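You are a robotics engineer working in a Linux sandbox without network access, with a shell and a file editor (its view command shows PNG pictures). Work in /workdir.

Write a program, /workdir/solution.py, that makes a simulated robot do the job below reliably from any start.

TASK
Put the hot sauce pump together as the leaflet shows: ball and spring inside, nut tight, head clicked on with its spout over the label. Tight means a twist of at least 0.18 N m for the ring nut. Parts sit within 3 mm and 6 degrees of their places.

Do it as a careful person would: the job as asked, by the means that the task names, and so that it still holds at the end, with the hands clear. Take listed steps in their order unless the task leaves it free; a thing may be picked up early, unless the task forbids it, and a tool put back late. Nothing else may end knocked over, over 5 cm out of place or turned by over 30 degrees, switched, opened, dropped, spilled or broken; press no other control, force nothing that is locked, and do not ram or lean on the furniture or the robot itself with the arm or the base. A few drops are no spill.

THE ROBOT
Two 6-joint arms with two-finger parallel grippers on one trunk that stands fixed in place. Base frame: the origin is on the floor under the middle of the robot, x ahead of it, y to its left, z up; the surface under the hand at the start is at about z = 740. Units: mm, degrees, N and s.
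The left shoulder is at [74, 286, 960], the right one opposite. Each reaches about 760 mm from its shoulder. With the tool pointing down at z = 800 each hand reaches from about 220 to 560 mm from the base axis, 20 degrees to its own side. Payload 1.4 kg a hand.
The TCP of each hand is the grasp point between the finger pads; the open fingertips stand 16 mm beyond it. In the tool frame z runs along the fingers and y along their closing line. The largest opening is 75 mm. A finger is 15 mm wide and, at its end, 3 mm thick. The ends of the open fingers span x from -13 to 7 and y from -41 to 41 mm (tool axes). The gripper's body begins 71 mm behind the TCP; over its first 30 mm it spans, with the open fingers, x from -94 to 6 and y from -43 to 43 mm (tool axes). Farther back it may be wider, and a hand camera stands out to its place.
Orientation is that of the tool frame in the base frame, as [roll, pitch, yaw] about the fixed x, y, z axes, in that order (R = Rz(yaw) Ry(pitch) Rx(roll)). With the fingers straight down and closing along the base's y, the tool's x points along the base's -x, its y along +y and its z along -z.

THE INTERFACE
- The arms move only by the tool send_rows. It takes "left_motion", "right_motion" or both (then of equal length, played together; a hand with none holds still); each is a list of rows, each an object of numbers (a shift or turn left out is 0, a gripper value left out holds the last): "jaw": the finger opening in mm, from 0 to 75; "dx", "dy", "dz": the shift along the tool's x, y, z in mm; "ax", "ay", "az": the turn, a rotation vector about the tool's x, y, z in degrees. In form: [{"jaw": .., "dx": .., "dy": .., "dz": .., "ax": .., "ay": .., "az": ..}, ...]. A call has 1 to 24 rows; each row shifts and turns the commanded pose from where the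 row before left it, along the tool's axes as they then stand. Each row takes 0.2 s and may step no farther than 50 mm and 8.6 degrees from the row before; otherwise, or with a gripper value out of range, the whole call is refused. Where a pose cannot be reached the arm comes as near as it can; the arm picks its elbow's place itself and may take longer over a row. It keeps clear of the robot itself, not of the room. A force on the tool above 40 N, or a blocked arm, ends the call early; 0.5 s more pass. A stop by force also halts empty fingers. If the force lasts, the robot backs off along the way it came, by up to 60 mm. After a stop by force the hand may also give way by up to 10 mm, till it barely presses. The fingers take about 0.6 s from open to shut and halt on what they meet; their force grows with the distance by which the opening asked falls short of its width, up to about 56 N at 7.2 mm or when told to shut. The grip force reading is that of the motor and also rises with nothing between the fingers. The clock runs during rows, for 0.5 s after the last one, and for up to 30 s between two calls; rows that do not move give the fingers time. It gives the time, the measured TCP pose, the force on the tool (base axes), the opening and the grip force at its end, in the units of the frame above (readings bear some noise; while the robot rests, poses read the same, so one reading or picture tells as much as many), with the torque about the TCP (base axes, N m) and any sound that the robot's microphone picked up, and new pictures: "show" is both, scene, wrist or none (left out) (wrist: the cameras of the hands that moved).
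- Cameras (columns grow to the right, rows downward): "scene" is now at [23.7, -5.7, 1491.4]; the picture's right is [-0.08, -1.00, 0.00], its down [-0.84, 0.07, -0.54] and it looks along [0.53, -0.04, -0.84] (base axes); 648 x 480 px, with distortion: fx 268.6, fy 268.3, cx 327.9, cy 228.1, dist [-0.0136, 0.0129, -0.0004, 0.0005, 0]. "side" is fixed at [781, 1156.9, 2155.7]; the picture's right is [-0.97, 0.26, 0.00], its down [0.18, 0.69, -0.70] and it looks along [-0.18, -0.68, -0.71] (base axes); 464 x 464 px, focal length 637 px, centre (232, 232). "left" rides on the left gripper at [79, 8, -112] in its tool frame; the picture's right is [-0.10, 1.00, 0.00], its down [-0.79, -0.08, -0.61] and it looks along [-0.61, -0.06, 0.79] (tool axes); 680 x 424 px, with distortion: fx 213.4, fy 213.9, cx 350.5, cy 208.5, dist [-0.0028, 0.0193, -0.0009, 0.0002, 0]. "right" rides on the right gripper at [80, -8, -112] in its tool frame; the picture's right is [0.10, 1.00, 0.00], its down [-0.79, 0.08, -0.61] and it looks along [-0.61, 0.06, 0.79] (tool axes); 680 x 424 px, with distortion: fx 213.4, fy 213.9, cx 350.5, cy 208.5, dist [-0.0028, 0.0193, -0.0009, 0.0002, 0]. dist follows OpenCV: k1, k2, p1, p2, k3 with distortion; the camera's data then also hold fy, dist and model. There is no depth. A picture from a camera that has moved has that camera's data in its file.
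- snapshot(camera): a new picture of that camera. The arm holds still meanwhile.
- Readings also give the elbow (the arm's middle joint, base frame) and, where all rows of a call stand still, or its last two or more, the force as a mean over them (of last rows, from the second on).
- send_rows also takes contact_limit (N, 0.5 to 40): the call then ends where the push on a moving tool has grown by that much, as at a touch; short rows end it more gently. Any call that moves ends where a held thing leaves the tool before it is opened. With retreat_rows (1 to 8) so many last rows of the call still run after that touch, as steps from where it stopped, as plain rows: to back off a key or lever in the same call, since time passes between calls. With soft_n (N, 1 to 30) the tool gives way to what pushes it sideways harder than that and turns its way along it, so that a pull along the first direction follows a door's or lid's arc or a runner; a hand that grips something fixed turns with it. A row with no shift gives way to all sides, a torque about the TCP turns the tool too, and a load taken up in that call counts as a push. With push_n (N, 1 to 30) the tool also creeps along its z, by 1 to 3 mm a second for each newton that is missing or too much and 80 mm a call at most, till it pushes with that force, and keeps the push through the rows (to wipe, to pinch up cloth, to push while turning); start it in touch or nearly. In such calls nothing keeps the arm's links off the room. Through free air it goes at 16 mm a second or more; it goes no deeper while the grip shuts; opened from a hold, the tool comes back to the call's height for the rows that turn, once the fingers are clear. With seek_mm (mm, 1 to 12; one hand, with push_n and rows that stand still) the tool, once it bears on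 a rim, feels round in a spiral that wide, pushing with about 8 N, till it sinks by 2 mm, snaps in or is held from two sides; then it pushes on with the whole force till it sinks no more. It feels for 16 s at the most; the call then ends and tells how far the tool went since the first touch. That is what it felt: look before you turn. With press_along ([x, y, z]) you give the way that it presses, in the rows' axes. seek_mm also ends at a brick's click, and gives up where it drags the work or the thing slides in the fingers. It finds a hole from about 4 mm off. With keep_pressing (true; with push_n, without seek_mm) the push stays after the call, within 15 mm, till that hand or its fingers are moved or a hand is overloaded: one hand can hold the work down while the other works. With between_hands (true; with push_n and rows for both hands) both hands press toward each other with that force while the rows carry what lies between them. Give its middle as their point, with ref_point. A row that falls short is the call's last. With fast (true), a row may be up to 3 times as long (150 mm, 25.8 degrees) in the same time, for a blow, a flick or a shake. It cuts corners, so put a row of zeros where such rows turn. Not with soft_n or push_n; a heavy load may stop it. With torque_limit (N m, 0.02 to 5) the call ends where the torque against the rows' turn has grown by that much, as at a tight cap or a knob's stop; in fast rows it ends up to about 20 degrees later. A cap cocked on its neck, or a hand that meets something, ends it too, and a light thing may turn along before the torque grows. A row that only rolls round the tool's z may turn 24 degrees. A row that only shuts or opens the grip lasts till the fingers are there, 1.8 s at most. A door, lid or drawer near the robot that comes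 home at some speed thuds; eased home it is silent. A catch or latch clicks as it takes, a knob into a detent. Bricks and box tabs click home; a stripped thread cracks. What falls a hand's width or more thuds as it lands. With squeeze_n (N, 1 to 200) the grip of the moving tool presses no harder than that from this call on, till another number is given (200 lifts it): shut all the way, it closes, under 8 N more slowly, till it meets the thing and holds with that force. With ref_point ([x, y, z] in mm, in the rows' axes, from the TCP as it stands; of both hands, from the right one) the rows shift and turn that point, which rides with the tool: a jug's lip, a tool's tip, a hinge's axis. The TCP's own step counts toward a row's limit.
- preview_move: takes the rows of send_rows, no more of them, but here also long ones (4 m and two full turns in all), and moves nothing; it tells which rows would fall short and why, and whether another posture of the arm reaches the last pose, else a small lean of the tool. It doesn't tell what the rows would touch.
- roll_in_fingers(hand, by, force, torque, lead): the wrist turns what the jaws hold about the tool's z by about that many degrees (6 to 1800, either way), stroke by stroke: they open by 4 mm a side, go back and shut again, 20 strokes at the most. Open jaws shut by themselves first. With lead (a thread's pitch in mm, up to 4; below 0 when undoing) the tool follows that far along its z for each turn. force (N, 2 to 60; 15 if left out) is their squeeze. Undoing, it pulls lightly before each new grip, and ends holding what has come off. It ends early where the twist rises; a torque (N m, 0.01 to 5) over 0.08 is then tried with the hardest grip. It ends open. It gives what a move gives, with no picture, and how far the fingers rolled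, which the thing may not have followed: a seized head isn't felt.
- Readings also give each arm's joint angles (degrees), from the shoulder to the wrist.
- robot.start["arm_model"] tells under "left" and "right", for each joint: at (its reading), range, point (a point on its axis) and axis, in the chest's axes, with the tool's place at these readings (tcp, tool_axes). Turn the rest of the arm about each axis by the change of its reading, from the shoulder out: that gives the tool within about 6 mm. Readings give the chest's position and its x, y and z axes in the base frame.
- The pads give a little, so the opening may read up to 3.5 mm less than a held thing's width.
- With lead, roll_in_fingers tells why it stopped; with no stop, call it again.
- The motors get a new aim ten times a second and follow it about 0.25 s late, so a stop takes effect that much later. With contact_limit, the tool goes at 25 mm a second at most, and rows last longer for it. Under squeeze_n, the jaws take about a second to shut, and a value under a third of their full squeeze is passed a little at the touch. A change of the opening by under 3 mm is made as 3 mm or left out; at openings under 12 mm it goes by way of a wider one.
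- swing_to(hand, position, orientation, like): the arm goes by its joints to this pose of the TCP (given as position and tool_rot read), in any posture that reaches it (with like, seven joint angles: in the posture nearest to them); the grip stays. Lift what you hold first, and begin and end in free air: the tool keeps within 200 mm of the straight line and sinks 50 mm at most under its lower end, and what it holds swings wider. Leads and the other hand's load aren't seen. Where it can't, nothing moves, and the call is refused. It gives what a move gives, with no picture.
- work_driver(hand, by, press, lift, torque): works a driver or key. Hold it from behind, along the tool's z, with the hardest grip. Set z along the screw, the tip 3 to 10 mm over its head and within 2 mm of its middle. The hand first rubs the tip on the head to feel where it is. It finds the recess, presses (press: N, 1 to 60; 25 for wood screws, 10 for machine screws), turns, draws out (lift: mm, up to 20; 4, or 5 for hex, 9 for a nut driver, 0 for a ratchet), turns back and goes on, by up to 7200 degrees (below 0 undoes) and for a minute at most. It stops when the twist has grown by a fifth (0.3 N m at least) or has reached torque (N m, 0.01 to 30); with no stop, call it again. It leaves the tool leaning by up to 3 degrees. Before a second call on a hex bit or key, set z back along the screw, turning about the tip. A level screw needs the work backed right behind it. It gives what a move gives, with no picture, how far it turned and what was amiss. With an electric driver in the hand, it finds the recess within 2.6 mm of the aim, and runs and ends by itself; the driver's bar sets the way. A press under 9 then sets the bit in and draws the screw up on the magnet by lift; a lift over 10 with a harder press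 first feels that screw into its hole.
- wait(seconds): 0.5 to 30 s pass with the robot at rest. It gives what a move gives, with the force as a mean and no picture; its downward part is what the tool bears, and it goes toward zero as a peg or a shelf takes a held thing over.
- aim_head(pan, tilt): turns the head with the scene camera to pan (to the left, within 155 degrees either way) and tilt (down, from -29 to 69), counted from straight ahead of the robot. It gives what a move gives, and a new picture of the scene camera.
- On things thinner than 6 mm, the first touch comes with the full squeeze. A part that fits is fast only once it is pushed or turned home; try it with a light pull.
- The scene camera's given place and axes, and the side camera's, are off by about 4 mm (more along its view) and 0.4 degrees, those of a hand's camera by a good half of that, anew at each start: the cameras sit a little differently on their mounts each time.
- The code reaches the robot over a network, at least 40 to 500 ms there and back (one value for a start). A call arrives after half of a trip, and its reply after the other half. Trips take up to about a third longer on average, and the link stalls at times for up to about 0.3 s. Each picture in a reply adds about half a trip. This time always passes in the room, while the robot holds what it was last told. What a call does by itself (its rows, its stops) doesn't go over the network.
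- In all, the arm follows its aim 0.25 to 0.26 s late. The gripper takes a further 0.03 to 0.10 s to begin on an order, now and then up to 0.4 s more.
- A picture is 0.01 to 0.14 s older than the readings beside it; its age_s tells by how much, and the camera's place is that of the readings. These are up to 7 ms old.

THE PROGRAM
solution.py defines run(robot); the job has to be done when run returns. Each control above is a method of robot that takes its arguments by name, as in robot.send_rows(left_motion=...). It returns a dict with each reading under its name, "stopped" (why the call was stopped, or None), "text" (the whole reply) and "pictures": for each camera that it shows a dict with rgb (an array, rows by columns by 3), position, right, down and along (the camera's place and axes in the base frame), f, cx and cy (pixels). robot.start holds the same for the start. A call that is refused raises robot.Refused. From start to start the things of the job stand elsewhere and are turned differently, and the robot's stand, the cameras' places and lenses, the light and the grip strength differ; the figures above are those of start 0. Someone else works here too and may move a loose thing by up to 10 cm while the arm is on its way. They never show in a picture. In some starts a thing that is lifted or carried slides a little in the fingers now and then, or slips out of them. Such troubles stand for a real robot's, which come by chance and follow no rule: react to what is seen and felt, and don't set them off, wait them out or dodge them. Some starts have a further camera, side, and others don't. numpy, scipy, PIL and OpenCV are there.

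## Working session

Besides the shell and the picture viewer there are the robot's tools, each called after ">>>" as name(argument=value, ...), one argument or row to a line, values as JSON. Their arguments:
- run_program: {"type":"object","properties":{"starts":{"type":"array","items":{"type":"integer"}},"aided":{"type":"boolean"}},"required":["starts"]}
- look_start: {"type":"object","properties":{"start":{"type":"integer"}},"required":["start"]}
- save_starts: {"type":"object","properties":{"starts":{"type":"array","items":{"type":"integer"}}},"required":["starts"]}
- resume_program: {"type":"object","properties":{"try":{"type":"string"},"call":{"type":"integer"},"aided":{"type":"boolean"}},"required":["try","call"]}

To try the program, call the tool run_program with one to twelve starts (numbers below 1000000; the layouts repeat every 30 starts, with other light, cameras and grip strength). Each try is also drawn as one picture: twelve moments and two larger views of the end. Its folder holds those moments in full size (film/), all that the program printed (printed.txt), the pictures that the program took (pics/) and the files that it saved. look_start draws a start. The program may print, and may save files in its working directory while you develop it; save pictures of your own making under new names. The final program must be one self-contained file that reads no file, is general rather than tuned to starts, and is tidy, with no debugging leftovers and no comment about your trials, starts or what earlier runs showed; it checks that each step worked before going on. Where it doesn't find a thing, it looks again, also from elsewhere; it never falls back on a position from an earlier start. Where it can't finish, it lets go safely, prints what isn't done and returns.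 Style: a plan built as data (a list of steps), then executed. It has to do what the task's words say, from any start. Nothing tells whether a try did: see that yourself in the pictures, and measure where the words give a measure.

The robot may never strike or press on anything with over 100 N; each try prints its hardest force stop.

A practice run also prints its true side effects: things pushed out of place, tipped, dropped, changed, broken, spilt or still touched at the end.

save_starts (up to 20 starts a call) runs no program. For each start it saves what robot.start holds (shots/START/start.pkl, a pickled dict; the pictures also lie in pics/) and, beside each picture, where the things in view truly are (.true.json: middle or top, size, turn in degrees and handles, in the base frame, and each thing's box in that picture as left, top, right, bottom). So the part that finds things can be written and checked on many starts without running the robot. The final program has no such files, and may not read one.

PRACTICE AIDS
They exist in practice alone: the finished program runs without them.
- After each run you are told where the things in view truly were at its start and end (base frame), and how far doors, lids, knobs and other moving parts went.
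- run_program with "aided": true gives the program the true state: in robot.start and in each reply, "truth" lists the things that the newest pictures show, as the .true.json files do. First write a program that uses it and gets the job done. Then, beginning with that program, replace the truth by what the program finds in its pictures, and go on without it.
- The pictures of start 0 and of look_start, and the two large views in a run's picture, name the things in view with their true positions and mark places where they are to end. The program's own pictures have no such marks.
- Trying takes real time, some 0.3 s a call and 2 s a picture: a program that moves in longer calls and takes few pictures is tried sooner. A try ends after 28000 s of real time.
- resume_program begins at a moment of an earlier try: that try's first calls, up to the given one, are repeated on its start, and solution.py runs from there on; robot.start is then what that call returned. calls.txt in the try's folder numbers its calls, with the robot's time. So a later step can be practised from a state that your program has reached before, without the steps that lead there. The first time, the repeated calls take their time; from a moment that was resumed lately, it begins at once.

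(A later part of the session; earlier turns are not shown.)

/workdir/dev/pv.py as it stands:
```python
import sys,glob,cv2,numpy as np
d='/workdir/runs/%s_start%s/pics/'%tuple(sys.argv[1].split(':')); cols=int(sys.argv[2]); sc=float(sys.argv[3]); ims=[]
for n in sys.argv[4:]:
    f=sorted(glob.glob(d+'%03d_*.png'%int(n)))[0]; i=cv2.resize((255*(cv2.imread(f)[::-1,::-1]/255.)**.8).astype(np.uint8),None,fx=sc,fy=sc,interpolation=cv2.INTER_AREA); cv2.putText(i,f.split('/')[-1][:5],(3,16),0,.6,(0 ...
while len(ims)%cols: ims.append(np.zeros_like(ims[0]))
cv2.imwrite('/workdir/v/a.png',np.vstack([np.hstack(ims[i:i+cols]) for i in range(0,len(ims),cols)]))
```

```bash
cd /workdir && cat src/g_rig.py src/n_main.py
```

```text
# --------------------------------------------------------------------------- moving the arms
# Postures are true joint angles; the motors are told them less the joint offsets known so far.
# The joints stick, so moves that must end accurately carry a fading shake that frees them.

STIFFNESS = np.array([1.4, 1.4, 1.4, 0.175, 0.175, 0.175])     # N m a degree
SHAKE = np.array([0.6, 1.5, -1.5, 1.4, 1.1, 2.2])
ROW_NAMES = ("dx", "dy", "dz", "ax", "ay", "az")
ROWS_A_CALL = 24
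OPEN = 75.0


class Trouble(Exception):
    """A step did not go as it should."""


def between(a, b, share):
    return nudged(a, share * gap(b, a))


class Rig:
    def __init__(self, robot, world):
        self.robot, self.world = robot, world
        self.reply, self.aim, self.goal, self.trim = None, {}, {}, {hand: np.zeros(6) for hand in HANDS}
        self.sounds = ""
        self.take(robot.start)
        for hand in HANDS:
            self.lose_aim(hand)

    def take(self, reply, shaken=None):
        self.reply = reply
        self.sounds += reply.get("text", "").partition("heard:")[2].partition("\n")[0]
        for hand in HANDS:
            self.world.arm_moved(hand, np.delete(np.array(reply[hand + "_joint angles"], float), 2), hand == shaken)
        return reply

    def width(self, hand):
        return self.reply[hand + "_width"]

    def target(self, hand):
        """The tool pose that the arm was last sent to."""
        return tool_pose(hand, self.goal[hand])

    def read_pose(self, hand):
        axes = Rotation.from_euler("xyz", self.reply[hand + "_tool_rot"], degrees=True).as_matrix()
        return frame(self.reply[hand + "_position"], axes)

    def lose_aim(self, hand):
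        """After a move that the robot ended by itself, carry on from where the arm stands."""
        self.aim[hand] = tool_pose(hand, self.world.joints[hand])
        self.goal[hand] = self.world.posture(hand)

    def motor_angles(self, hand, postures):
        return np.clip(postures - self.world.error[hand][:6] + self.trim[hand], JOINT_LOW + 0.5, JOINT_HIGH - 0.5)

    def play(self, hand, postures, extra=0.0, jaw=None, shaken=False, **options):
        """Send one row for each posture, with extra degrees on top of each."""
        postures = np.array(postures)
        rows = []
        for pose in tool_pose(hand, self.motor_angles(hand, postures) + extra):
            step = inverse(self.aim[hand]) @ pose
            count = math.ceil(max(norm(step[:3, 3]) / 48, norm(turn_of(step)) / 8.3, 0.1))
            for share in np.arange(count):
                part = inverse(between(np.eye(4), step, share / count)) @ between(np.eye(4), step, (share + 1) / count)
                rows.append(dict(zip(ROW_NAMES, map(float, np.r_[part[:3, 3], turn_of(part)]))))
            self.aim[hand] = pose
        self.goal[hand] = postures[-1]
        if jaw is not None:
            rows[0]["jaw"] = float(jaw)
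        show = options.pop("show", "none")
        for first in range(0, len(rows), ROWS_A_CALL):
            last = first + ROWS_A_CALL >= len(rows)
            reply = self.robot.send_rows(**{hand + "_motion": rows[first:first + ROWS_A_CALL]}, **options,
                                         show=show if last else "none")
            self.take(reply, hand if shaken else None)
            if reply["stopped"]:
                self.lose_aim(hand)
                raise Trouble(f"the {hand} arm stopped: {reply['stopped']}")
        return reply

    def hold(self, hand, count=1, **options):
        """Rows that leave the aim where it is."""
        row = {"dz": 0.0} if "jaw" not in options else {"jaw": float(options.pop("jaw"))}
        reply = self.take(self.robot.send_rows(**{hand + "_motion": [row] * count}, **options))
        if reply["stopped"]:
            self.lose_aim(hand)
        return reply

    def set_jaw(self, hand, opening, **options):
        """Open or shut the fingers; a stop halts them, so the order is then given again."""
        for _ in range(3):
            if not self.hold(hand, 3, jaw=np.clip(opening, 0, OPEN), **options)["stopped"]:
                break

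    def anchor(self, hand):
        """Tell the robot the aim outright, so that later rows start from a known pose."""
        angles = self.motor_angles(hand, self.goal[hand])
        pose = tool_pose(hand, angles)
        try:
            self.take(self.robot.swing_to(
                hand=hand, position=pose[:3, 3].tolist(), like=np.insert(angles, 2, 0.0).tolist(),
                orientation=Rotation.from_matrix(pose[:3, :3]).as_euler("xyz", degrees=True).tolist()))
            self.aim[hand] = pose
        except self.robot.Refused:
            pass

    def line_to(self, hand, pose, pace):
        """Postures along the straight line from the present goal to a tool pose."""
        start = self.target(hand)
        step = gap(pose, start)
        count = math.ceil(max(norm(step[:3]) / pace, norm(step[3:]) / (pace / 4), 0.1))
        postures = posture_for(hand, np.array([nudged(start, step * (i + 1) / count) for i in range(count)]))
        if room_in_joints(postures).min() < -2:
            raise Trouble(f"the {hand} arm cannot reach that far")
        return postures

    def ease(self, hand, pose, pace=6.0, shake=1.0, fade=14, force=(0, 0, 0), **options):
        """Go straight to a pose, exerting the force, under a shake that then fades out."""
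        postures = self.line_to(hand, pose, pace)
        postures = np.r_[postures, np.tile(postures[-1], (fade + 1, 1))]
        left = np.arange(len(postures))[::-1]
        beat = np.where((left[:, None] + np.array([1, 0, 0, 0, 1, 1])) // 2 % 2, 1, -1)
        size = SHAKE + (0, max(0.0, math.sin(math.radians(postures[-1, 1])) - 0.4), 0, 0, 0, 0)
        extra = shake * size * beat * np.minimum(left / fade, 1)[:, None] ** 0.8
        return self.play(hand, postures, extra + self.yielding(hand, postures[-1], force), shaken=True, **options)

    def feel_down(self, hand):
        """Let the robot feel for the hole under what the hand holds."""
        down = -self.world.pose(hand)[2, :3]
        self.hold(hand, 3, push_n=8, seek_mm=5, press_along=down.tolist())
        self.lose_aim(hand)
        self.anchor(hand)

    def learn_sag(self, hand):
        """After an eased move in free air: aim off by part of what the joints still fall short."""
        short = self.goal[hand] - self.world.joints[hand] - self.world.error[hand][:6]
        step = np.clip(short, -1.5, 1.5) * (0.3 + 0.5 * short ** 2 / (short ** 2 + 0.3))
        self.trim[hand] = np.clip(self.trim[hand] + step, -2.5, 2.5)

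    def yielding(self, hand, posture, force):
        """Degrees by which to aim beyond a posture so that the TCP exerts this force."""
        tcp = tool_pose(hand, posture)[:3, 3]
        torques = [joint_sign(hand, i) * axes[:, JOINT_AXIS[i]] @ np.cross(tcp - place, force) / 1000
                   for i, (place, axes) in enumerate(joint_frames(hand, posture))]
        return torques / STIFFNESS


# --------------------------------------------------------------------------- the job

ATTEMPTS = 10


@dataclass
class Step:
    what: str
    skill: callable
    fitting: Fitting = None


PLAN = [
    Step("find the parts", Worker.survey),
    Step("bring the jar within reach", Worker.fetch_jar),
    Step("put the lid on the jar", Worker.fit,
         Fitting(LID, JAR, mouth=118, play=1.0, way=(106,), further=(), seat=LID_SEAT)),
    Step("put the barrel into the lid", Worker.fit,
         Fitting(BARREL, LID, mouth=35, play=1.2, way=(22, 9, -3, -16), further=(-35, -55), seat=-71)),
    Step("drop the ball into the barrel", Worker.fit,
         Fitting(BALL, BARREL, mouth=108, play=2.0, way=(), further=(), seat=11, steepest=30)),
    Step("put the spring into the barrel", Worker.fit,
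         Fitting(SPRING, BARREL, mouth=109, play=1.0, way=(96,), further=(87,), seat=31)),
    Step("put the plunger into the barrel", Worker.fit,
         Fitting(PLUNGER, BARREL, mouth=109, play=0.7, way=(96, 84), further=(72,), seat=71)),
    Step("set the ring nut on the neck", Worker.fit,
         Fitting(NUT, LID, mouth=86, play=0.7, way=(70, 55, 38, 23), further=(), seat=25, guide=PLUNGER)),
    Step("tighten the ring nut", Worker.tighten),
    Step("see that the lid has stayed down", Worker.square_lid),
    Step("put the portion collar over the rod", Worker.fit,
         Fitting(COLLAR, LID, mouth=86, play=0.8, way=(73, 56, 43), further=(37,), seat=37)),
    Step("click the head on", Worker.fit,
         Fitting(HEAD, LID, mouth=86, play=0.6, way=(73,), further=(), seat=66, steepest=10)),
    Step("turn the spout over the label", Worker.aim_spout),
    Step("take the hands away", Worker.clear_hands),
]


def carry_out(worker, step):
    """Try a step until it works, recovering in between; tells whether it did."""
    for attempt in range(ATTEMPTS):
        try:
            if attempt:
                worker.recover()
            step.skill(worker, *[step.fitting] if step.fitting else [])
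            return True
        except Exception as trouble:
            print(f"{step.what}: {trouble}")
    return False


def run(robot):
    worker = Worker(robot)
    for index, step in enumerate(PLAN):
        if not carry_out(worker, step):
            print("Not done: " + "; ".join(step.what for step in PLAN[index:]) + ".")
            carry_out(worker, Step("let go and take the hands away", Worker.give_up))
            return
    print("The pump is together.")
```

```bash
cd /workdir && python dev/pv.py 064:3037 3 0.75 467 476 484 492 501 509 517 526 534 535 543 548
```

```text
(no output)
```

View /workdir/v/a.png

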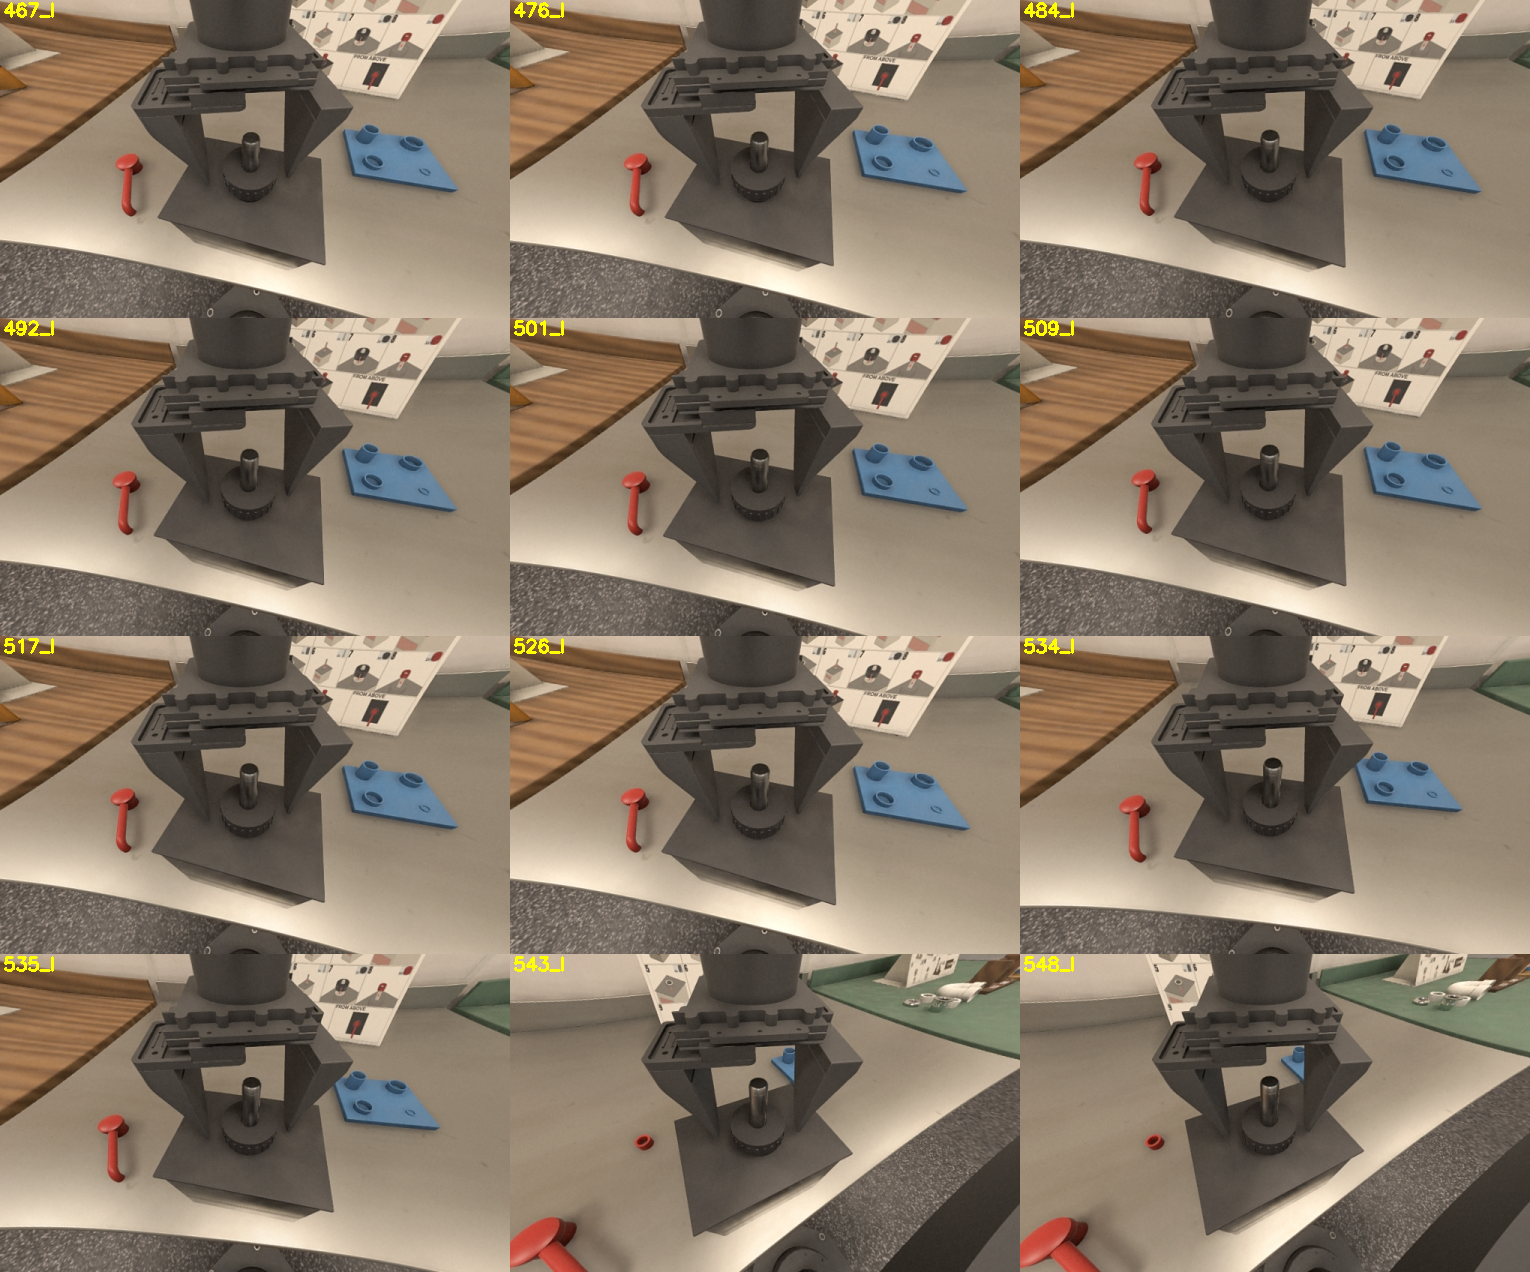

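```bash
cd /workdir && cat src/l_handling.py; cat dev/res.sh; cat dev/hook.py | head -80
```

```text
# --------------------------------------------------------------------------- taking, carrying and putting down

IN_HAND = (0.8, 0.25, 0.8, 0.6, 1.5, 1.0)
PUT_DOWN = (3.0, 3.0, 0.15, 0.1, 0.1, 3.0)
DRAGGED = (15.0, 15.0, 0.15, 0.1, 0.1, 6.0)
PICK_TOLERANCE = (1.8, 2.5, 1.6)
JAR_FRICTION = 6.0
LOW_VIEW = 33.0         # with the tool leaning more than this, its camera sees things nearly edge on


def first_in_reach(hand, poses):
    return next((pose for pose in poses if room_in_joints(posture_for(hand, pose)) > 0), poses[-1])


def raised(hand, pose):
    return first_in_reach(hand, [moved(pose, rise * Z) for rise in (80, 65, 50, 30, 0)])


class Handler(Scout):
    def __init__(self, robot):
        super().__init__(robot)
        self.pinch = dict.fromkeys(HANDS)

    def expect(self, hand, name):
        """Make sure that the latest picture, or one from close by, shows a thing where it should be."""
        start = self.rig.target(hand)
        others = [start @ frame((12, 0, -10)), raised(hand, start @ frame((0, 10, -15)))]
        while self.eyes.scores.get(name, 0) <= GOOD_FIT:
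            if not others:
                self.give_lost(name)
            self.settle(hand, others.pop(0), fade=6)

    def give_lost(self, name):
        if self.world.nodes[name].parent is None:
            self.lose(name)
        raise Trouble(f"the {name} is not where it was")

    def holds(self, hand):
        pinch = self.pinch[hand]
        return pinch is not None and max(pinch.width - 5, 0.4 * pinch.width) < self.rig.width(hand) < pinch.width + 3.5

    def close_on(self, name, move):
        """Bring the open fingers round a thing, watching it, and shut them."""
        hand, rig, world = move.hand, self.rig, self.world

        def tool(back=0.0):
            return world.pose(name) @ move.grip @ frame(-back * Z)

        self.planner.failed.append((hand, tool()))
        rig.set_jaw(hand, wide_opening(move.pinch))
        self.go_to(hand, raised(hand, tool(HOVER)) if lean_of(tool()) > LOW_VIEW else tool(HOVER))
        self.expect(hand, name)
        for back in (HOVER, HOVER / 2):
            if norm(gap(rig.target(hand), tool(back))[:3]) > 15:
                if self.settle(hand, tool(back), fade=10).get(name, 1) < GLIMPSE:
                    self.expect(hand, name)
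                    self.settle(hand, tool(back), fade=10)
        for attempt in range(6):
            scores = self.settle(hand, tool(), shake=0.9)
            miss = carry(inverse(world.pose(hand)), tool()[:3, 3])
            self.note("pick miss", miss)
            if scores.get(name, 1) < GLIMPSE:
                self.give_lost(name)
            off = (np.abs(miss) / PICK_TOLERANCE).max() / (1 + 0.15 * attempt + (name == JAR))
            if off < 1:
                break
        if off > 2:
            raise Trouble(f"the fingers do not get round the {name}")
        self.pinch[hand] = move.pinch
        rig.set_jaw(hand, 0, squeeze_n=move.pinch.squeeze)
        rig.hold(hand, 2)
        self.note("grip", rig.width(hand), rig.reply[hand + "_grip_force"])
        if not self.holds(hand):
            self.doubt(name)
            raise Trouble(f"the fingers did not close on the {name}")
        self.planner.failed.pop()

    def pick(self, name, move):
        hand, world = move.hand, self.world
        self.close_on(name, move)
        pose, tool = world.pose(name), world.pose(hand)
        off_middle = carry(inverse(tool) @ pose, move.pinch.point())[1]
        world.put(name, moved(pose, -off_middle * tool[:3, 1]), IN_HAND, hand)
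        self.lift(hand, name)

    def lift(self, hand, name):
        """Raise the held thing straight up, until it is clear of all that it was in or on."""
        world, foot = self.world, self.world.pose(name)[:3, 3]
        tops = [world.pose(other)[2, 3] + KINDS[other].height for other in world.standing()
                if norm(flat(world.pose(other)[:3, 3] - foot)) < 20]
        rise = max([LIFT] + [top + 15 - foot[2] for top in tops])
        poses = [moved(self.rig.target(hand), share * rise * Z) for share in np.linspace(1, 0, 11)]
        self.settle(hand, first_in_reach(hand, poses), pace=4, fade=6)
        self.check_hold(hand, name)

    def check_hold(self, hand, name):
        if not self.holds(hand):
            raise Trouble(f"the {name} slipped out of the fingers")

    def shows_held(self, hand, name, last_look):
        """Tell whether the latest picture shows how the held thing sits in the fingers.
        A weak fit far from the expected pose is believed only when no other look is left."""
        for slack in (0.0, 1.5) if last_look else (0.0,):
            strict = self.world.cov.copy()
            self.world.slacken(name, slack)
            self.eyes.track(hand, name, closely=True)
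            if self.eyes.scores.get(name, 0) > GOOD_FIT or name == BALL:
                return True
            self.world.cov = strict
        return False

    def inspect(self, hand, name, tool, looks):
        """Look at the held thing from places near a tool pose, and so many times at the jar; tells whether that was seen."""
        rim, held_seen, jar_seen = carry(self.world.pose(JAR), RIM), False, 0

        def jar_hidden(pose):
            return 60 * max(0.45 - self.visible(hand, pose, rim).mean(), 0)

        vantages = self.planner.vantages(hand, name, tool, jar_hidden)
        for vantage in vantages:
            jar_seen += self.go_to(hand, vantage).get(self.world.root(JAR), 0) > GOOD_FIT
            self.check_hold(hand, name)
            held_seen = held_seen or self.shows_held(hand, name, vantage is vantages[-1])
            if held_seen and jar_seen >= looks:
                break
        if not held_seen:
            raise Trouble(f"the {name} has slid in the fingers")
        return jar_seen > 0

    def tool_for(self, name, goal):
        """The tool pose that brings the held thing to the goal."""
        return goal @ inverse(self.world.nodes[name].pose)

    def miss(self, name, goal):
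        return gap(self.world.pose(name), goal)

    def withdraw(self, hand):
        """Draw the hand back along its fingers, or else straight up, and look."""
        start = self.rig.target(hand)
        ways = [start @ frame(-share * HOVER * Z) for share in (1, 0.6)] + [moved(start, 0.6 * HOVER * Z), start]
        self.rig.trim[hand] = np.zeros(6)
        return self.settle(hand, first_in_reach(hand, ways), pace=5, fade=4, shake=0.8)

    def let_go(self, hand, name, pose, spread, parent=None):
        """Open the fingers, draw back, and tell whether the thing is seen at this pose."""
        opening = wide_opening(self.pinch[hand])
        self.rig.set_jaw(hand, min(self.pinch[hand].width + 8, opening))
        self.rig.set_jaw(hand, opening)
        self.pinch[hand] = None
        self.world.put(name, pose, spread, parent)
        return self.withdraw(hand).get(name, 0) > GOOD_FIT

    def set_down(self, hand, name, goal):
        def above(height):
            return moved(goal, height * Z)

        self.go_to(hand, self.tool_for(name, above(LIFT - 5)))
        self.check_hold(hand, name)
        self.eyes.track(hand, name, closely=True)
        self.settle(hand, self.tool_for(name, above(7)), fade=10)
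        depth = 0.5
        for _ in range(2):
            self.rig.ease(hand, self.tool_for(name, above(-depth)), pace=2, shake=0.7, fade=6, show="wrist")
            self.eyes.study(hand)
            self.note("set down", self.miss(name, goal))
            if self.miss(name, goal)[2] < 2:
                break
            depth += min(self.miss(name, goal)[2], 8)
        if not self.let_go(hand, name, at_rest(name, moved(goal, flat(self.miss(name, goal)))), PUT_DOWN):
            self.expect(hand, name)

    def relay(self, name, hands, **options):
        """Stand a thing at a free place near these hands."""
        move = self.planner.relay(name, hands, **options)
        if not move.hand:
            move = self.planner.daring().relay(name, hands, **options)
        if not move.hand:
            self.doubt(name)
            raise Trouble(f"neither hand can move the {name}")
        self.note("relay", name, move.hand, move.cost, move.goal()[:2, 3], angle_between(move.grip[:3, 2], -Z))
        self.pick(name, move)
        self.set_down(move.hand, name, move.goal())

    def drag_jar(self, end):
        """Slide the jar toward a place, as far as one grip on its wall takes it."""
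        rig, world, move = self.rig, self.world, self.planner.best_drag(end)
        if not move.hand:
            raise Trouble("neither hand can reach the jar")
        hand = move.hand
        self.note("drag", hand, move.cost, move.grip[:3, 3], angle_between(move.grip[:3, 2], -Z), move.goal()[:2, 3])
        self.close_on(JAR, move)
        start, grip = world.pose(hand), inverse(world.pose(hand)) @ world.pose(JAR)
        way = flat(move.goal()[:3, 3] - world.pose(JAR)[:3, 3])
        count, lag = math.ceil(norm(way) / 45), np.zeros(3)
        for step in range(1, count + 2):
            pose = moved(start, min(step / count, 1) * way)
            try:
                rig.ease(hand, pose, pace=5, shake=0.6, fade=2, force=JAR_FRICTION * unit(way) + 0.2 * lag)
            except Trouble:
                rig.anchor(hand)
                break
            behind = gap(pose, world.pose(hand))[:3]
            self.note("dragged", gap(pose, world.pose(hand)), lag, rig.reply[hand + "_wrist_force"])
            lag = np.clip(lag + behind, (-90, -90, -10), (90, 90, 10))
            if (step == count and norm(behind) < 15) or norm(behind) > 45 or norm(lag) > 80 or not self.holds(hand):
                break
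        world.put(JAR, on_table(world.pose(hand) @ grip), DRAGGED)
        rig.goal[hand] = world.posture(hand)
        rig.ease(hand, rig.target(hand), fade=8)
        if not self.let_go(hand, JAR, on_table(world.pose(hand) @ grip), DRAGGED):
            self.expect(hand, JAR)

    def fetch_jar(self):
        """Bring the jar to where an arm can stand over it; parts in its way are stood aside first."""
        for _ in range(12):
            self.locate_all()
            stops, blocking = self.planner.jar_path()
            self.note("jar path", np.array(stops)[:, :2].tolist(), blocking)
            ahead = [stop for stop in stops if norm(stop - self.world.pose(JAR)[:3, 3]) > 20]
            if not ahead:
                return
            if blocking:
                self.relay(blocking[0], HANDS, reserved=self.planner.lane(stops))
            else:
                self.drag_jar(ahead[0])
        raise Trouble("the jar does not come within reach")

    def put_back(self, hand, name):
        """Try to stand what a hand holds at a free place; tells whether it is out of the hand and known."""
        for _ in range(2):
            if self.world.held_by(hand) and self.holds(hand):
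                try:
                    self.rig.anchor(hand)
                    self.lift(hand, name)
                    self.set_down(hand, name, self.planner.resting_place(hand, name))
                    return True
                except Trouble as trouble:
                    print(f"putting the {name} back: {trouble}")
        return False

    def recover(self):
        """After trouble: put down what is still held, and take the hands out of the way."""
        for hand in HANDS:
            self.rig.hold(hand)
            if not self.put_back(hand, self.world.held_by(hand)) and not self.is_parked(hand):
                if self.world.held_by(hand):
                    self.lose(self.world.held_by(hand))
                if self.pinch[hand]:
                    self.rig.set_jaw(hand, max(wide_opening(self.pinch[hand]), self.rig.width(hand) + 8))
                self.pinch[hand] = None
                self.withdraw(hand)
                self.rig.anchor(hand)
#!/bin/bash
# res.sh run_dir k : build a resume from checkpoint k; prints the call number
cd /workdir; cat > dev/d2.py <<E
def run(robot):
    robot=begin(robot)
    try:
        w=restore(robot,'/workdir/runs/$1/ck_$2.pkl')
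        for step in PLAN[$2+1:${3:-99}]:
            if not carry_out(w,step): print('Not done'); break
    except Exception: traceback.print_exc(file=sys.stdout)
E
./build.sh dev/hook.py dev/hook2.py $EXTRA dev/d2.py; grep "CKPT $2 " runs/$1/out.txt

# ======================= development hooks
import sys, os, pickle, time, traceback
np.set_printoptions(precision=2, suppress=True, linewidth=170)
NAME={'steel sauce jar':JAR,'pump lid':LID,'pump barrel':BARREL,'valve ball':BALL,'pump spring':SPRING,'pump plunger':PLUNGER,'ring nut':NUT,'portion collar':COLLAR,'spout head':HEAD,'drying board':BOARD,'pump leaflet':LEAFLET}
def tpose(t):
    T=frame([*t['centre'][:2],t['foot_top_z'][0]],turn(Z*t['yaw']))
    if t['name']=='pump leaflet': return T@frame([0,-96.5,0])
    return T@frame([0,42.5,0]) if t['name']=='spout head' else T
import types
_m=sys.modules['sol']=types.ModuleType('sol')
for _k,_v in list(globals().items()):
    if isinstance(_v,type) and _v.__module__==__name__: _v.__module__='sol'; setattr(_m,_k,_v)
class Dev: studying=False; n=0; calls=0; truth={}; log=[]; fits={}; worker=None; keep=True
class Proxy:
    def __init__(s,r): s._r=r; s.start=r.start; s.Refused=r.Refused; s.upd(r.start)
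    def upd(s,x):
        for t in x.get('truth',[]) or []: Dev.truth[NAME.get(t['name'],t['name'])]=t
    def __getattr__(s,k):
        f=getattr(s._r,k)
        def g(**a):
            Dev.calls+=1; x=f(**a); s.upd(x)
            import re
            m=re.findall(r'(?im)^.*(?:sound|heard|click|thud|crack).*$',x.get('text',''))
            if m: print('   SOUND',m)
            if x.get('stopped'): print('   STOPPED',k,x['stopped'])
            return x
        return g
def tt(*names): return ' | '.join('%s %s z%s yaw%s tilt%s'%(n,[int(c) for c in Dev.truth[n]['centre'][:2]],[int(c) for c in Dev.truth[n]['foot_top_z']],Dev.truth[n]['yaw'],Dev.truth[n]['tilt']) for n in names if n in Dev.truth)
Candidate.__repr__=lambda c:'(%d %d %d m%.2f s%.2f%s)'%(*c.pose[:3,3],c.match,c.score,(' L',' I')[int(c.pose[2,2]<-.7)]*int(is_fallen(c.pose))+(' P%d'%angle_between(c.pose[:3,2],Z))*(c.spread is PROPPED))
def _note(self,*a): print('  [%d %.0fs]'%(Dev.calls,self.rig.reply['clock']),*a); sys.stdout.flush()
Scout.note=_note
_fit=World.fit
def _f(self,view,hand,name,shape=None):
    f=_fit(self,view,hand,name,shape)
    if name not in Dev.fits or not Dev.studying: Dev.fits[name]=f
    elif f.score>max(Dev.fits[name].score+.07,.5): print('      shifted',name,'%.2f->%.2f'%(Dev.fits[name].score,f.score),gap(f.pose,Dev.fits[name].pose)); Dev.fits[name]=f
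    return f
World.fit=_f
_study=Eyes.study
def _s(self,hand,*a,**k):
    Dev.fits={}; Dev.n+=1
    if Dev.keep: pickle.dump((hand,{k:v for k,v in self.rig.reply.items() if k!='pictures'}|{'pictures':{hand:self.rig.reply['pictures'][hand]}},self.world),open('w%03d.pkl'%Dev.n,'wb'))
    Dev.studying=True; r=_study(self,hand,*a,**k); v=self.view; Dev.studying=False
    im=cv2.resize((255*(v.colour[:,:,::-1]/255.)**.75).astype(np.uint8),None,fx=2,fy=2,interpolation=cv2.INTER_CUBIC)
    for n,f in Dev.fits.items():
        if f.edges is None: continue
        for p in f.edges.pixels*2+.5: cv2.circle(im,tuple((p*8).astype(int)),7,(0,255,0) if f.score>GOOD_FIT else (255,0,255),-1,cv2.LINE_AA,3)
    cv2.imwrite('o%03d.jpg'%Dev.n,im[::-1,::-1],[1,88])
    print('    pic',Dev.n,hand[0],' '.join('%s %.2f'%x for x in self.scores.items())); return r
Eyes.study=_s
def _bare(v):
    v=copy.copy(v); v.__dict__={k:x for k,x in v.__dict__.items() if k in ('focal','centre','lens','free')}; return v
def ckpt(w,tag):
    r=w.rig.robot; w.rig.robot=None; v=w.eyes.view; w.eyes.view=None; ov=w.eyes.open_view; w.eyes.open_view={h:_bare(x) for h,x in ov.items()}
    pickle.dump(w,open('ck_%s.pkl'%tag,'wb')); w.rig.robot=r; w.eyes.view=v; w.eyes.open_view=ov; print('CKPT',tag,'call',Dev.calls); sys.stdout.flush()
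def restore(robot,path):
    w=pickle.load(open(path,'rb')); w.rig.robot=robot; w.planner.__dict__.setdefault('failed',[]); w.planner.margins=AMPLE; w.world.__dict__.setdefault('table',WORK_AREA); w.finder.__dict__.setdefault('misses',{n:[] for n in KINDS}); return w
def begin(robot):
    sys.stdout=open('out.txt','w',buffering=1); return Proxy(robot)
def from_truth(w):
    for n,t in Dev.truth.items():
        if n in KINDS and n not in w.world.known(): w.world.put(n,tpose(t),ON_TABLE)
_sag=Rig.learn_sag
def _ls(self,hand):
    0 and print('      sag goal',self.goal[hand].round(0),'short',self.goal[hand]-self.world.joints[hand]-self.world.error[hand][:6],'trim',self.trim[hand]); _sag(self,hand)
Rig.learn_sag=_ls
def refresh(w):
    w.rig.hold('right',show='both')
    for n in w.world.known():
        if w.world.nodes[n].parent is None and n in Dev.truth and norm(tpose(Dev.truth[n])[:2,3]-w.world.pose(n)[:2,3])>25: print('MOVED',n); w.world.put(n,tpose(Dev.truth[n]),ON_TABLE)
```

```bash
cd /workdir && ls runs/064_start3037/pics | grep -E "^(57|58|59|60|61|62|63)[0-9]_.*png" | tr '\n' ' '; python dev/pv.py 064:3037 3 0.75 543 548 552 553 554 555 559 560 561 562 567 569
```

```text
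570_left.png 572_left.png 575_left.png 576_left.png 579_right.png 580_right.png 581_right.png 584_left.png 588_right.png 589_right.png 590_right.png 595_left.png 596_left.png 597_left.png 598_left.png 602_left.png 603_left.png 604_left.png 608_left.png 609_left.png 610_left.png 611_left.png 612_left.png 613_left.png 614_left.png 619_left.png 620_left.png 621_left.png 622_left.png 623_left.png 626_right.png 629_left.png 633_left.png 634_left.png 635_left.png 636_left.png 
```

View /workdir/v/a.png

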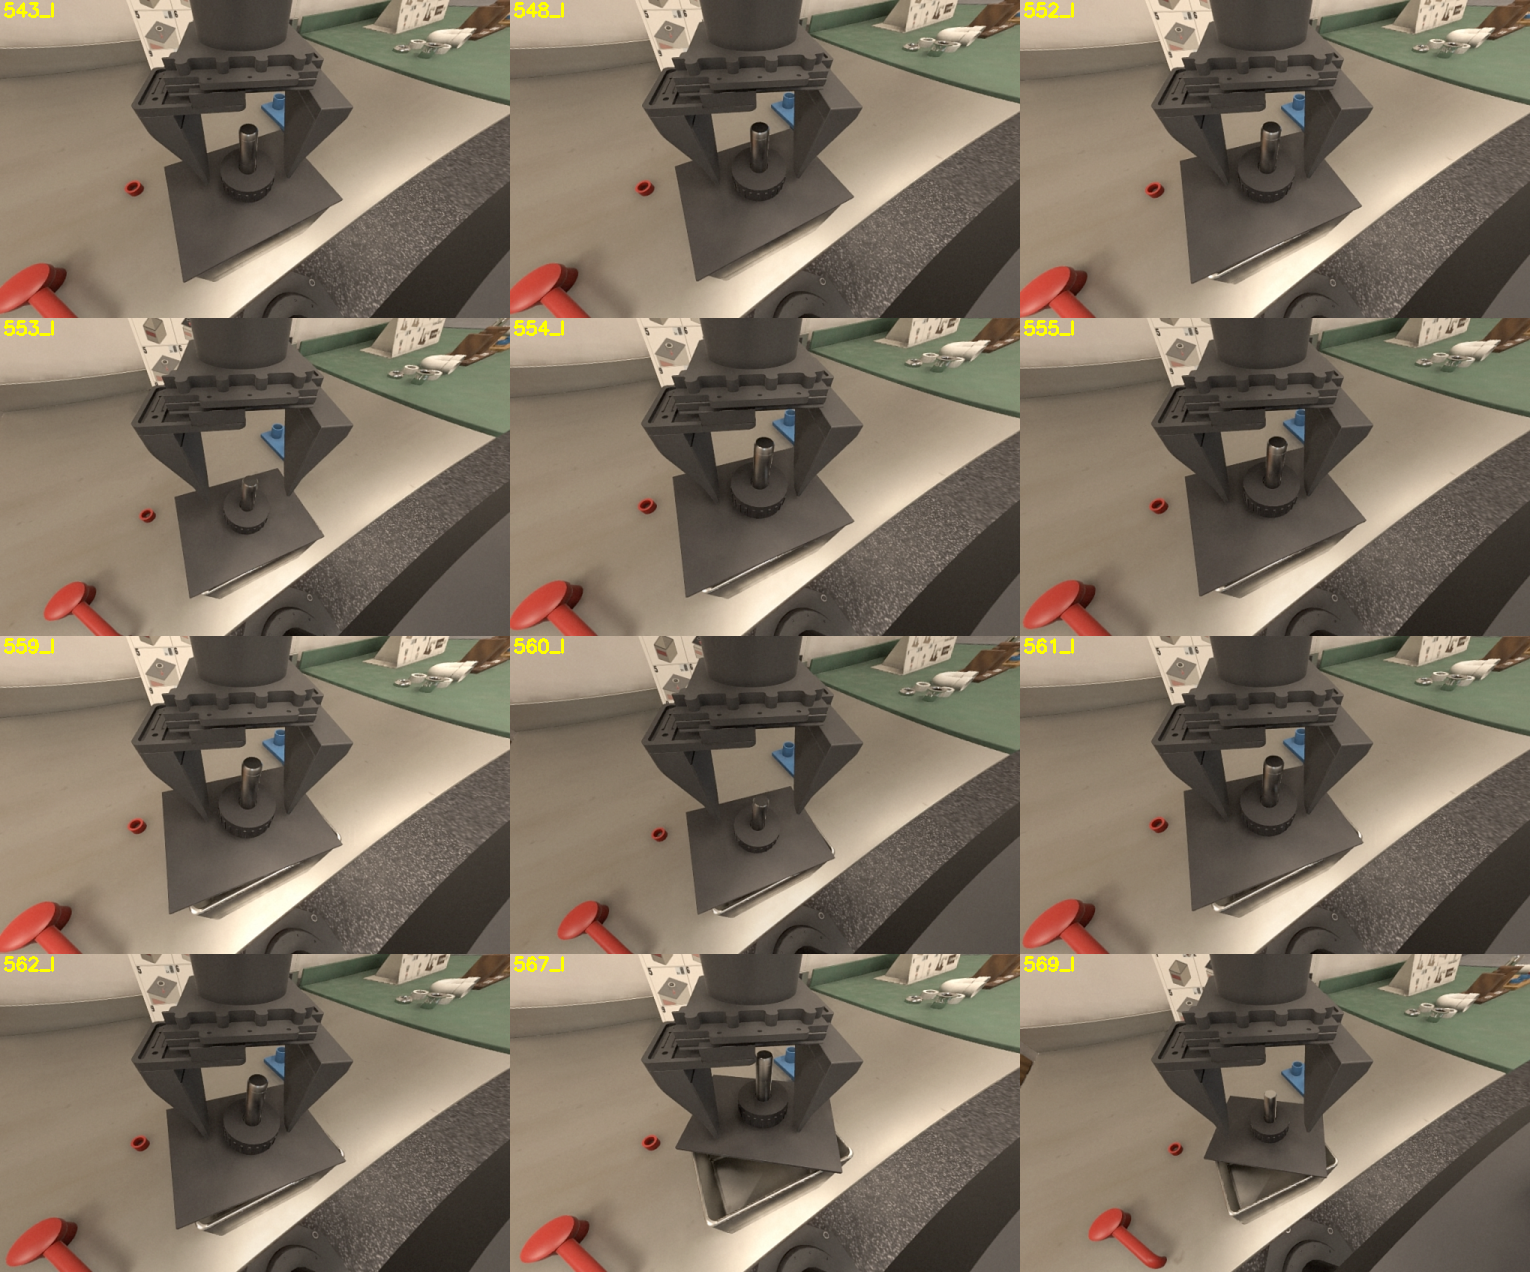

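```bash
cd /workdir; for d in runs/06[0134]_start*; do echo -n "$(basename $d): "; awk '{if($4=="roll_in_fingers") printf "%s(%.0fs) ", $1, $2-p; p=$2}' $d/calls.txt; echo; done; ls -t dev | head -20; grep -l "square_lid" dev/*.py
```

```text
060_start4006: 359(15s) 363(15s) 
061_start3012: 370(15s) 374(16s) 
061_start3013: 340(16s) 344(15s) 
061_start3015: 314(16s) 318(15s) 
061_start3016: 347(16s) 351(15s) 
061_start3018: 365(16s) 369(15s) 
061_start3020: 369(16s) 374(14s) 
063_start3021: 362(15s) 366(14s) 
063_start3024: 364(16s) 368(15s) 
063_start3025: 398(16s) 402(15s) 
063_start3026: 311(16s) 317(14s) 
063_start3028: 318(15s) 322(14s) 
063_start3050: 353(16s) 357(14s) 
064_start3029: 441(16s) 445(15s) 
064_start3031: 325(16s) 329(15s) 
064_start3033: 296(15s) 300(14s) 
064_start3035: 332(16s) 336(15s) 
064_start3037: 489(16s) 493(10s) 500(7s) 507(23s) 547(15s) 557(14s) 
064_start3039: 342(15s) 346(14s) 
d2.py
x7.py
up.py
x6.py
ins5.py
ins4.py
ins3.py
pv.py
ins2.py
inside.pkl
ins.py
down.py
ol.py
lint.py
head.txt
lu2.py
seq.py
seq1.py
cu2.py
cu.py
dev/x6.py
```

```bash
cd /workdir && cat src/f_world.py src/i_eyes.py
```

```text
# --------------------------------------------------------------------------- what is known, as a Kalman filter
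# Its state holds each arm's joint errors (lasting offsets, and play that changes with every move),
# each camera's seat on its hand, and each thing's pose on what carries it.

JOINT_OFFSET = np.array([1.0, 1.0, 1.0, 2.2, 2.2, 2.2])
JOINT_PLAY = np.array([0.18, 0.08, 0.08, 0.1, 0.1, 0.12])
CAMERA_SEAT = (2.2, 2.2, 2.2, 0.3, 0.3, 0.3)
ON_TABLE = (8.0, 8.0, 0.15, 0.1, 0.1, 4.0)
PROPPED = (8.0, 8.0, 6.0, 7.0, 7.0, 4.0)
JOSTLED = np.array([5.0, 5.0, 0.05, 0.05, 0.05, 3.0])
SLID = np.array([2.0, 0.4, 3.0, 1.0, 6.0, 4.0])
GOOD_FIT = 0.36
GLIMPSE = 0.22
CLOSE_RANGE = 220.0     # within this the ball shows a plain outline too
WORK_AREA = np.array([(190.0, -660.0), (860.0, 560.0)])


def camera_of(hand):
    return hand + " camera"


@dataclass
class Node:
    slot: slice
    parent: str = None
    pose: np.ndarray = None


class World:
    def __init__(self):
        names = [camera_of(hand) for hand in HANDS] + list(KINDS)
        self.nodes = {hand: Node(slice(12 * i, 12 * i + 12)) for i, hand in enumerate(HANDS)}
        self.nodes.update({name: Node(slice(24 + 6 * i, 30 + 6 * i)) for i, name in enumerate(names)})
        self.cov = np.diag(np.r_[JOINT_OFFSET, JOINT_PLAY, JOINT_OFFSET, JOINT_PLAY, np.ones(6 * len(names))] ** 2)
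        self.joints = {}
        self.error = {hand: np.zeros(12) for hand in HANDS}
        self.table = WORK_AREA      # two opposite corners of the part of it that is table top

    def within_table(self, points):
        """How far inside the table's edges each point lies."""
        return np.minimum(points[..., :2] - self.table[0], self.table[1] - points[..., :2]).min(-1)

    def known(self):
        return [name for name in KINDS if self.root(name) in HANDS or self.nodes[self.root(name)].pose is not None]

    def standing(self):
        return [name for name in self.known() if self.root(name) not in HANDS]

    def held_by(self, hand):
        return next((name for name in self.known() if self.nodes[name].parent == hand), None)

    def root(self, name):
        parent = self.nodes[name].parent
        return name if parent is None else self.root(parent)

    def posture(self, hand):
        return self.joints[hand] + self.error[hand][:6] + self.error[hand][6:]

    def pose(self, name):
        if name is None:
            return np.eye(4)
        if name in HANDS:
            return tool_pose(name, self.posture(name))
        return self.pose(self.nodes[name].parent) @ self.nodes[name].pose

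    def put(self, name, pose, spread, parent=None):
        """Set a pose anew, given in the base frame, with spreads along and about its parent's axes."""
        node = self.nodes[name]
        node.parent, node.pose = parent, inverse(self.pose(parent)) @ pose
        self.cov[node.slot, :] = self.cov[:, node.slot] = 0
        self.loosen(name, spread)

    def loosen(self, name, spread):
        slot = self.nodes[name].slot
        self.cov[slot, slot] += np.diag(np.square(spread)) if np.ndim(spread) == 1 else spread

    def slacken(self, name, size=1.0):
        """Allow for an arm having bent, or for a thing having slid in the fingers or been jostled where it stands."""
        node = self.nodes[name]
        if name in HANDS:
            self.loosen(name, size * np.r_[np.zeros(6), 2.5 * JOINT_PLAY])
        elif node.parent in HANDS:
            about_tcp = np.eye(6)
            about_tcp[:3, 3:] = np.radians(np.cross(np.eye(3), node.pose[:3, 3] - 8 * Z)).T
            self.loosen(name, about_tcp @ np.diag(np.square(size * SLID)) @ about_tcp.T)
        else:
            self.loosen(name, size * JOSTLED)

    def forget(self, name):
        self.nodes[name].parent = self.nodes[name].pose = None

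    def adopt(self, other):
        self.nodes, self.cov, self.error = other.nodes, other.cov, other.error

    def arm_moved(self, hand, joints, shaken=False, drift=0.008):
        travel = np.abs(joints - self.joints.get(hand, joints))
        kept = np.r_[np.ones(6), np.exp(-(travel + 2.0 * shaken) / 0.4)]
        slot = self.nodes[hand].slot
        self.joints[hand] = joints
        self.error[hand] *= kept
        self.cov[slot, :] *= kept[:, None]
        self.cov[:, slot] *= kept
        play = np.sqrt(JOINT_PLAY ** 2 * (1 - kept[6:] ** 2) + 0.02 ** 2)
        self.loosen(hand, np.r_[np.full(6, drift * math.sqrt(travel.sum())), play])

    def revisit(self, shot):
        """Take the arm to stand as it stood for an earlier picture."""
        self.arm_moved(shot.hand, shot.joints, drift=0.0)
        self.slacken(shot.hand, 0.7)

    def camera_at(self, shot):
        return tool_pose(shot.hand, shot.joints + self.error[shot.hand][:6]) @ self.nodes[camera_of(shot.hand)].pose

    def motion(self, name, point):
        """How a point that rides on a node shifts and turns with each element of the state."""
        rates = np.zeros((6, len(self.cov)))
        while name is not None:
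            node = self.nodes[name]
            if name in HANDS:
                for i, (place, axes) in enumerate(joint_frames(name, self.posture(name))):
                    axis = joint_sign(name, i) * axes[:, JOINT_AXIS[i]]
                    column = np.r_[np.radians(np.cross(axis, point - place)), axis]
                    rates[:, node.slot.start + i] = rates[:, node.slot.start + 6 + i] = column
            else:
                axes, lever = self.pose(node.parent)[:3, :3], point - self.pose(name)[:3, 3]
                rates[:, node.slot] = np.block([[axes, np.radians(np.cross(axes.T, lever)).T], [0 * axes, axes]])
            name = node.parent
        return rates

    def seen_from(self, name, observer):
        """A node's pose in another's frame, and how that is nudged by each element of the state."""
        pose, base = self.pose(name), self.pose(observer)
        rates = self.motion(name, pose[:3, 3]) - self.motion(observer, pose[:3, 3])
        return inverse(base) @ pose, np.kron(np.eye(2), base[:3, :3].T) @ rates

    def blockers(self, camera, name):
        """The other things that may stand in the line of sight to this one."""
        eye = self.pose(camera)
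        target = carry(inverse(eye) @ self.pose(name), Z * KINDS[name].height / 2)
        found = []
        for other in self.known():
            pose = inverse(eye) @ self.pose(other)
            middle = carry(pose, Z * KINDS[other].height / 2)
            nearest = target * np.clip(middle @ target / (target @ target), 0, 1)
            sizes = [math.hypot(KINDS[n].radius, KINDS[n].height / 2) for n in (name, other)]
            if other != name and norm(middle - nearest) < sum(sizes):
                found.append((KINDS[other].shape, inverse(pose)))
        return found

    def fit(self, view, hand, name, shape=None):
        """Fit a thing where it is expected in a hand's picture."""
        expected, rates = self.seen_from(name, camera_of(hand))
        blockers = [] if shape else self.blockers(camera_of(hand), name)
        spread = rates @ self.cov @ rates.T + self.doubt(name, expected)
        shapes = [shape or KINDS[name].shape]
        if name == BALL and norm(expected[:3, 3]) < CLOSE_RANGE:
            shapes.append(Shape(shapes[0].solids))
        return max((fit_shape(view, each, expected, spread, blockers) for each in shapes), key=lambda fit: fit.score)

    def absorb(self, hand, name, fit):
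        """Take in a fit that was made just now."""
        expected, rates = self.seen_from(name, camera_of(hand))
        spread = rates @ self.cov @ rates.T + self.doubt(name, expected)
        gain = self.cov @ rates.T @ np.linalg.inv(np.eye(6) + fit.weight @ spread)
        change = gain @ fit.pull
        self.cov -= gain @ fit.weight @ rates @ self.cov
        self.cov = (self.cov + self.cov.T) / 2
        for key, node in self.nodes.items():
            if key in HANDS:
                self.error[key] += change[node.slot]
            elif node.pose is not None:
                node.pose = nudged(node.pose, change[node.slot])

    def doubt(self, name, pose):
        """Covariance of the errors that remain in a fit however many edges it has. They grow with the range,
        and are greater for a small thing half hidden by the fingers."""
        distance, ray = norm(pose[:3, 3]), unit(pose[:3, 3])
        across, along, turned = max(distance, 120) / 900, distance / (25 if name == BALL else 80 if name == HEAD else 350), 0.15
        if self.nodes[name].parent in HANDS and name not in BULKY:
            across, along, turned = (0.8, 7.0, 3.0) if KINDS[name].shape.tint is WIRY else (0.3, 3.0, 1.5)
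        doubt = np.diag(np.repeat([across, turned], 3) ** 2)
        doubt[:3, :3] += np.outer(ray, ray) * along ** 2
        return doubt


# --------------------------------------------------------------------------- looking

TRACKING_RANGE = 430.0


class Eyes:
    def __init__(self, rig, world):
        self.rig, self.world = rig, world
        self.finger_fits = dict.fromkeys(HANDS, 0)
        self.hand, self.view, self.scores, self.open_view = None, None, {}, {}
        self.ignored = {LEAFLET}
        for hand in HANDS:
            picture = rig.reply["pictures"][hand]
            axes = Rotation.from_matrix(np.c_[picture["right"], picture["down"], picture["along"]]).as_matrix()
            seat = inverse(rig.read_pose(hand)) @ frame(picture["position"], axes)
            world.put(camera_of(hand), world.pose(hand) @ seat, CAMERA_SEAT, hand)

    def develop(self, hand):
        """The hand's picture in the latest reply, with its own gripper left out."""
        world, opening = self.world, self.rig.width(hand)
        view = View(self.rig.reply["pictures"][hand])
        if self.finger_fits[hand] < 4 and opening > 70:
            fit = world.fit(view, hand, hand, finger_outline(opening))
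            if fit.score > 0.55:
                world.absorb(hand, hand, fit)
                self.finger_fits[hand] += 1
        view.cover([carry(inverse(world.nodes[camera_of(hand)].pose), hull) for hull in gripper_hulls(opening)])
        if opening > 70:
            self.open_view[hand] = view
        return view

    def study(self, hand, ignore=None):
        """Bring what is known up to date from the latest picture; gives the score of each thing that it should show."""
        world = self.world
        self.hand, self.view, self.scores = hand, self.develop(hand), {}
        for name in world.known():
            if name not in self.ignored and name != ignore and self.has_fair_view(name):
                self.track(hand, name)
        return self.scores

    def has_fair_view(self, name):
        """Whether the latest picture is from near enough, shows the jar not edge on, and the plunger not down its barrel."""
        eye = inverse(self.world.seen_from(name, camera_of(self.hand))[0])[:3, 3]
        over_top = eye - KINDS[name].height * Z
        edge_on = name == JAR and over_top[2] < 20
        end_on = name == PLUNGER and self.world.nodes[name].parent == BARREL and angle_between(over_top, Z) < END_ON
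        return norm(eye) < TRACKING_RANGE and not edge_on and not end_on

    def brightness(self, name, radius, height):
        """How bright the latest picture is, all round a ring about a thing's axis."""
        ring = carry(self.world.seen_from(name, camera_of(self.hand))[0], radius * spokes(24) + height * Z)
        return sampled(self.view.colour, self.view.pixels(ring)).mean(1)

    def track(self, hand, name, closely=False):
        """Fit a thing where it is expected; if it is loose and fits badly there, also a little way off.
        A held thing looks the same in every picture, so its fit counts only when asked for or when it has slid."""
        world, parent = self.world, self.world.nodes[name].parent
        fit, news = world.fit(self.view, hand, name), closely or parent != hand
        if fit.edges is None or fit.edges.share < 0.2:
            return
        if (fit.score < 0.68 or fit.surprise > 3.5) and parent not in KINDS:
            strict = world.cov.copy()
            steepness = unit(world.pose(camera_of(hand))[:3, 3] - world.pose(name)[:3, 3])[2]
            world.slacken(name, 1.0 if parent else min(steepness / 0.55, 1.0) ** 2)
            if parent != hand and max(self.scores.values(), default=0) < 0.68:
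                world.slacken(hand)
            shifted = world.fit(self.view, hand, name)
            turned = norm(gap(shifted.pose, world.seen_from(name, camera_of(hand))[0])[3:]) if parent == hand else 0.0
            least = max(fit.score + (0.08 if fit.surprise < 3.5 else -0.02), np.interp(turned, (3, 12), (0.48, 0.62)))
            if shifted.score > least and (parent != hand or shifted.support() > 0.8 * fit.support()):
                fit, news = shifted, True
            else:
                world.cov = strict
        self.scores[name] = fit.score
        if news and fit.score > GOOD_FIT:
            world.absorb(hand, name, fit)

    def look(self, hand, ignore):
        self.rig.hold(hand, show="wrist")
        return self.study(hand, ignore)
```

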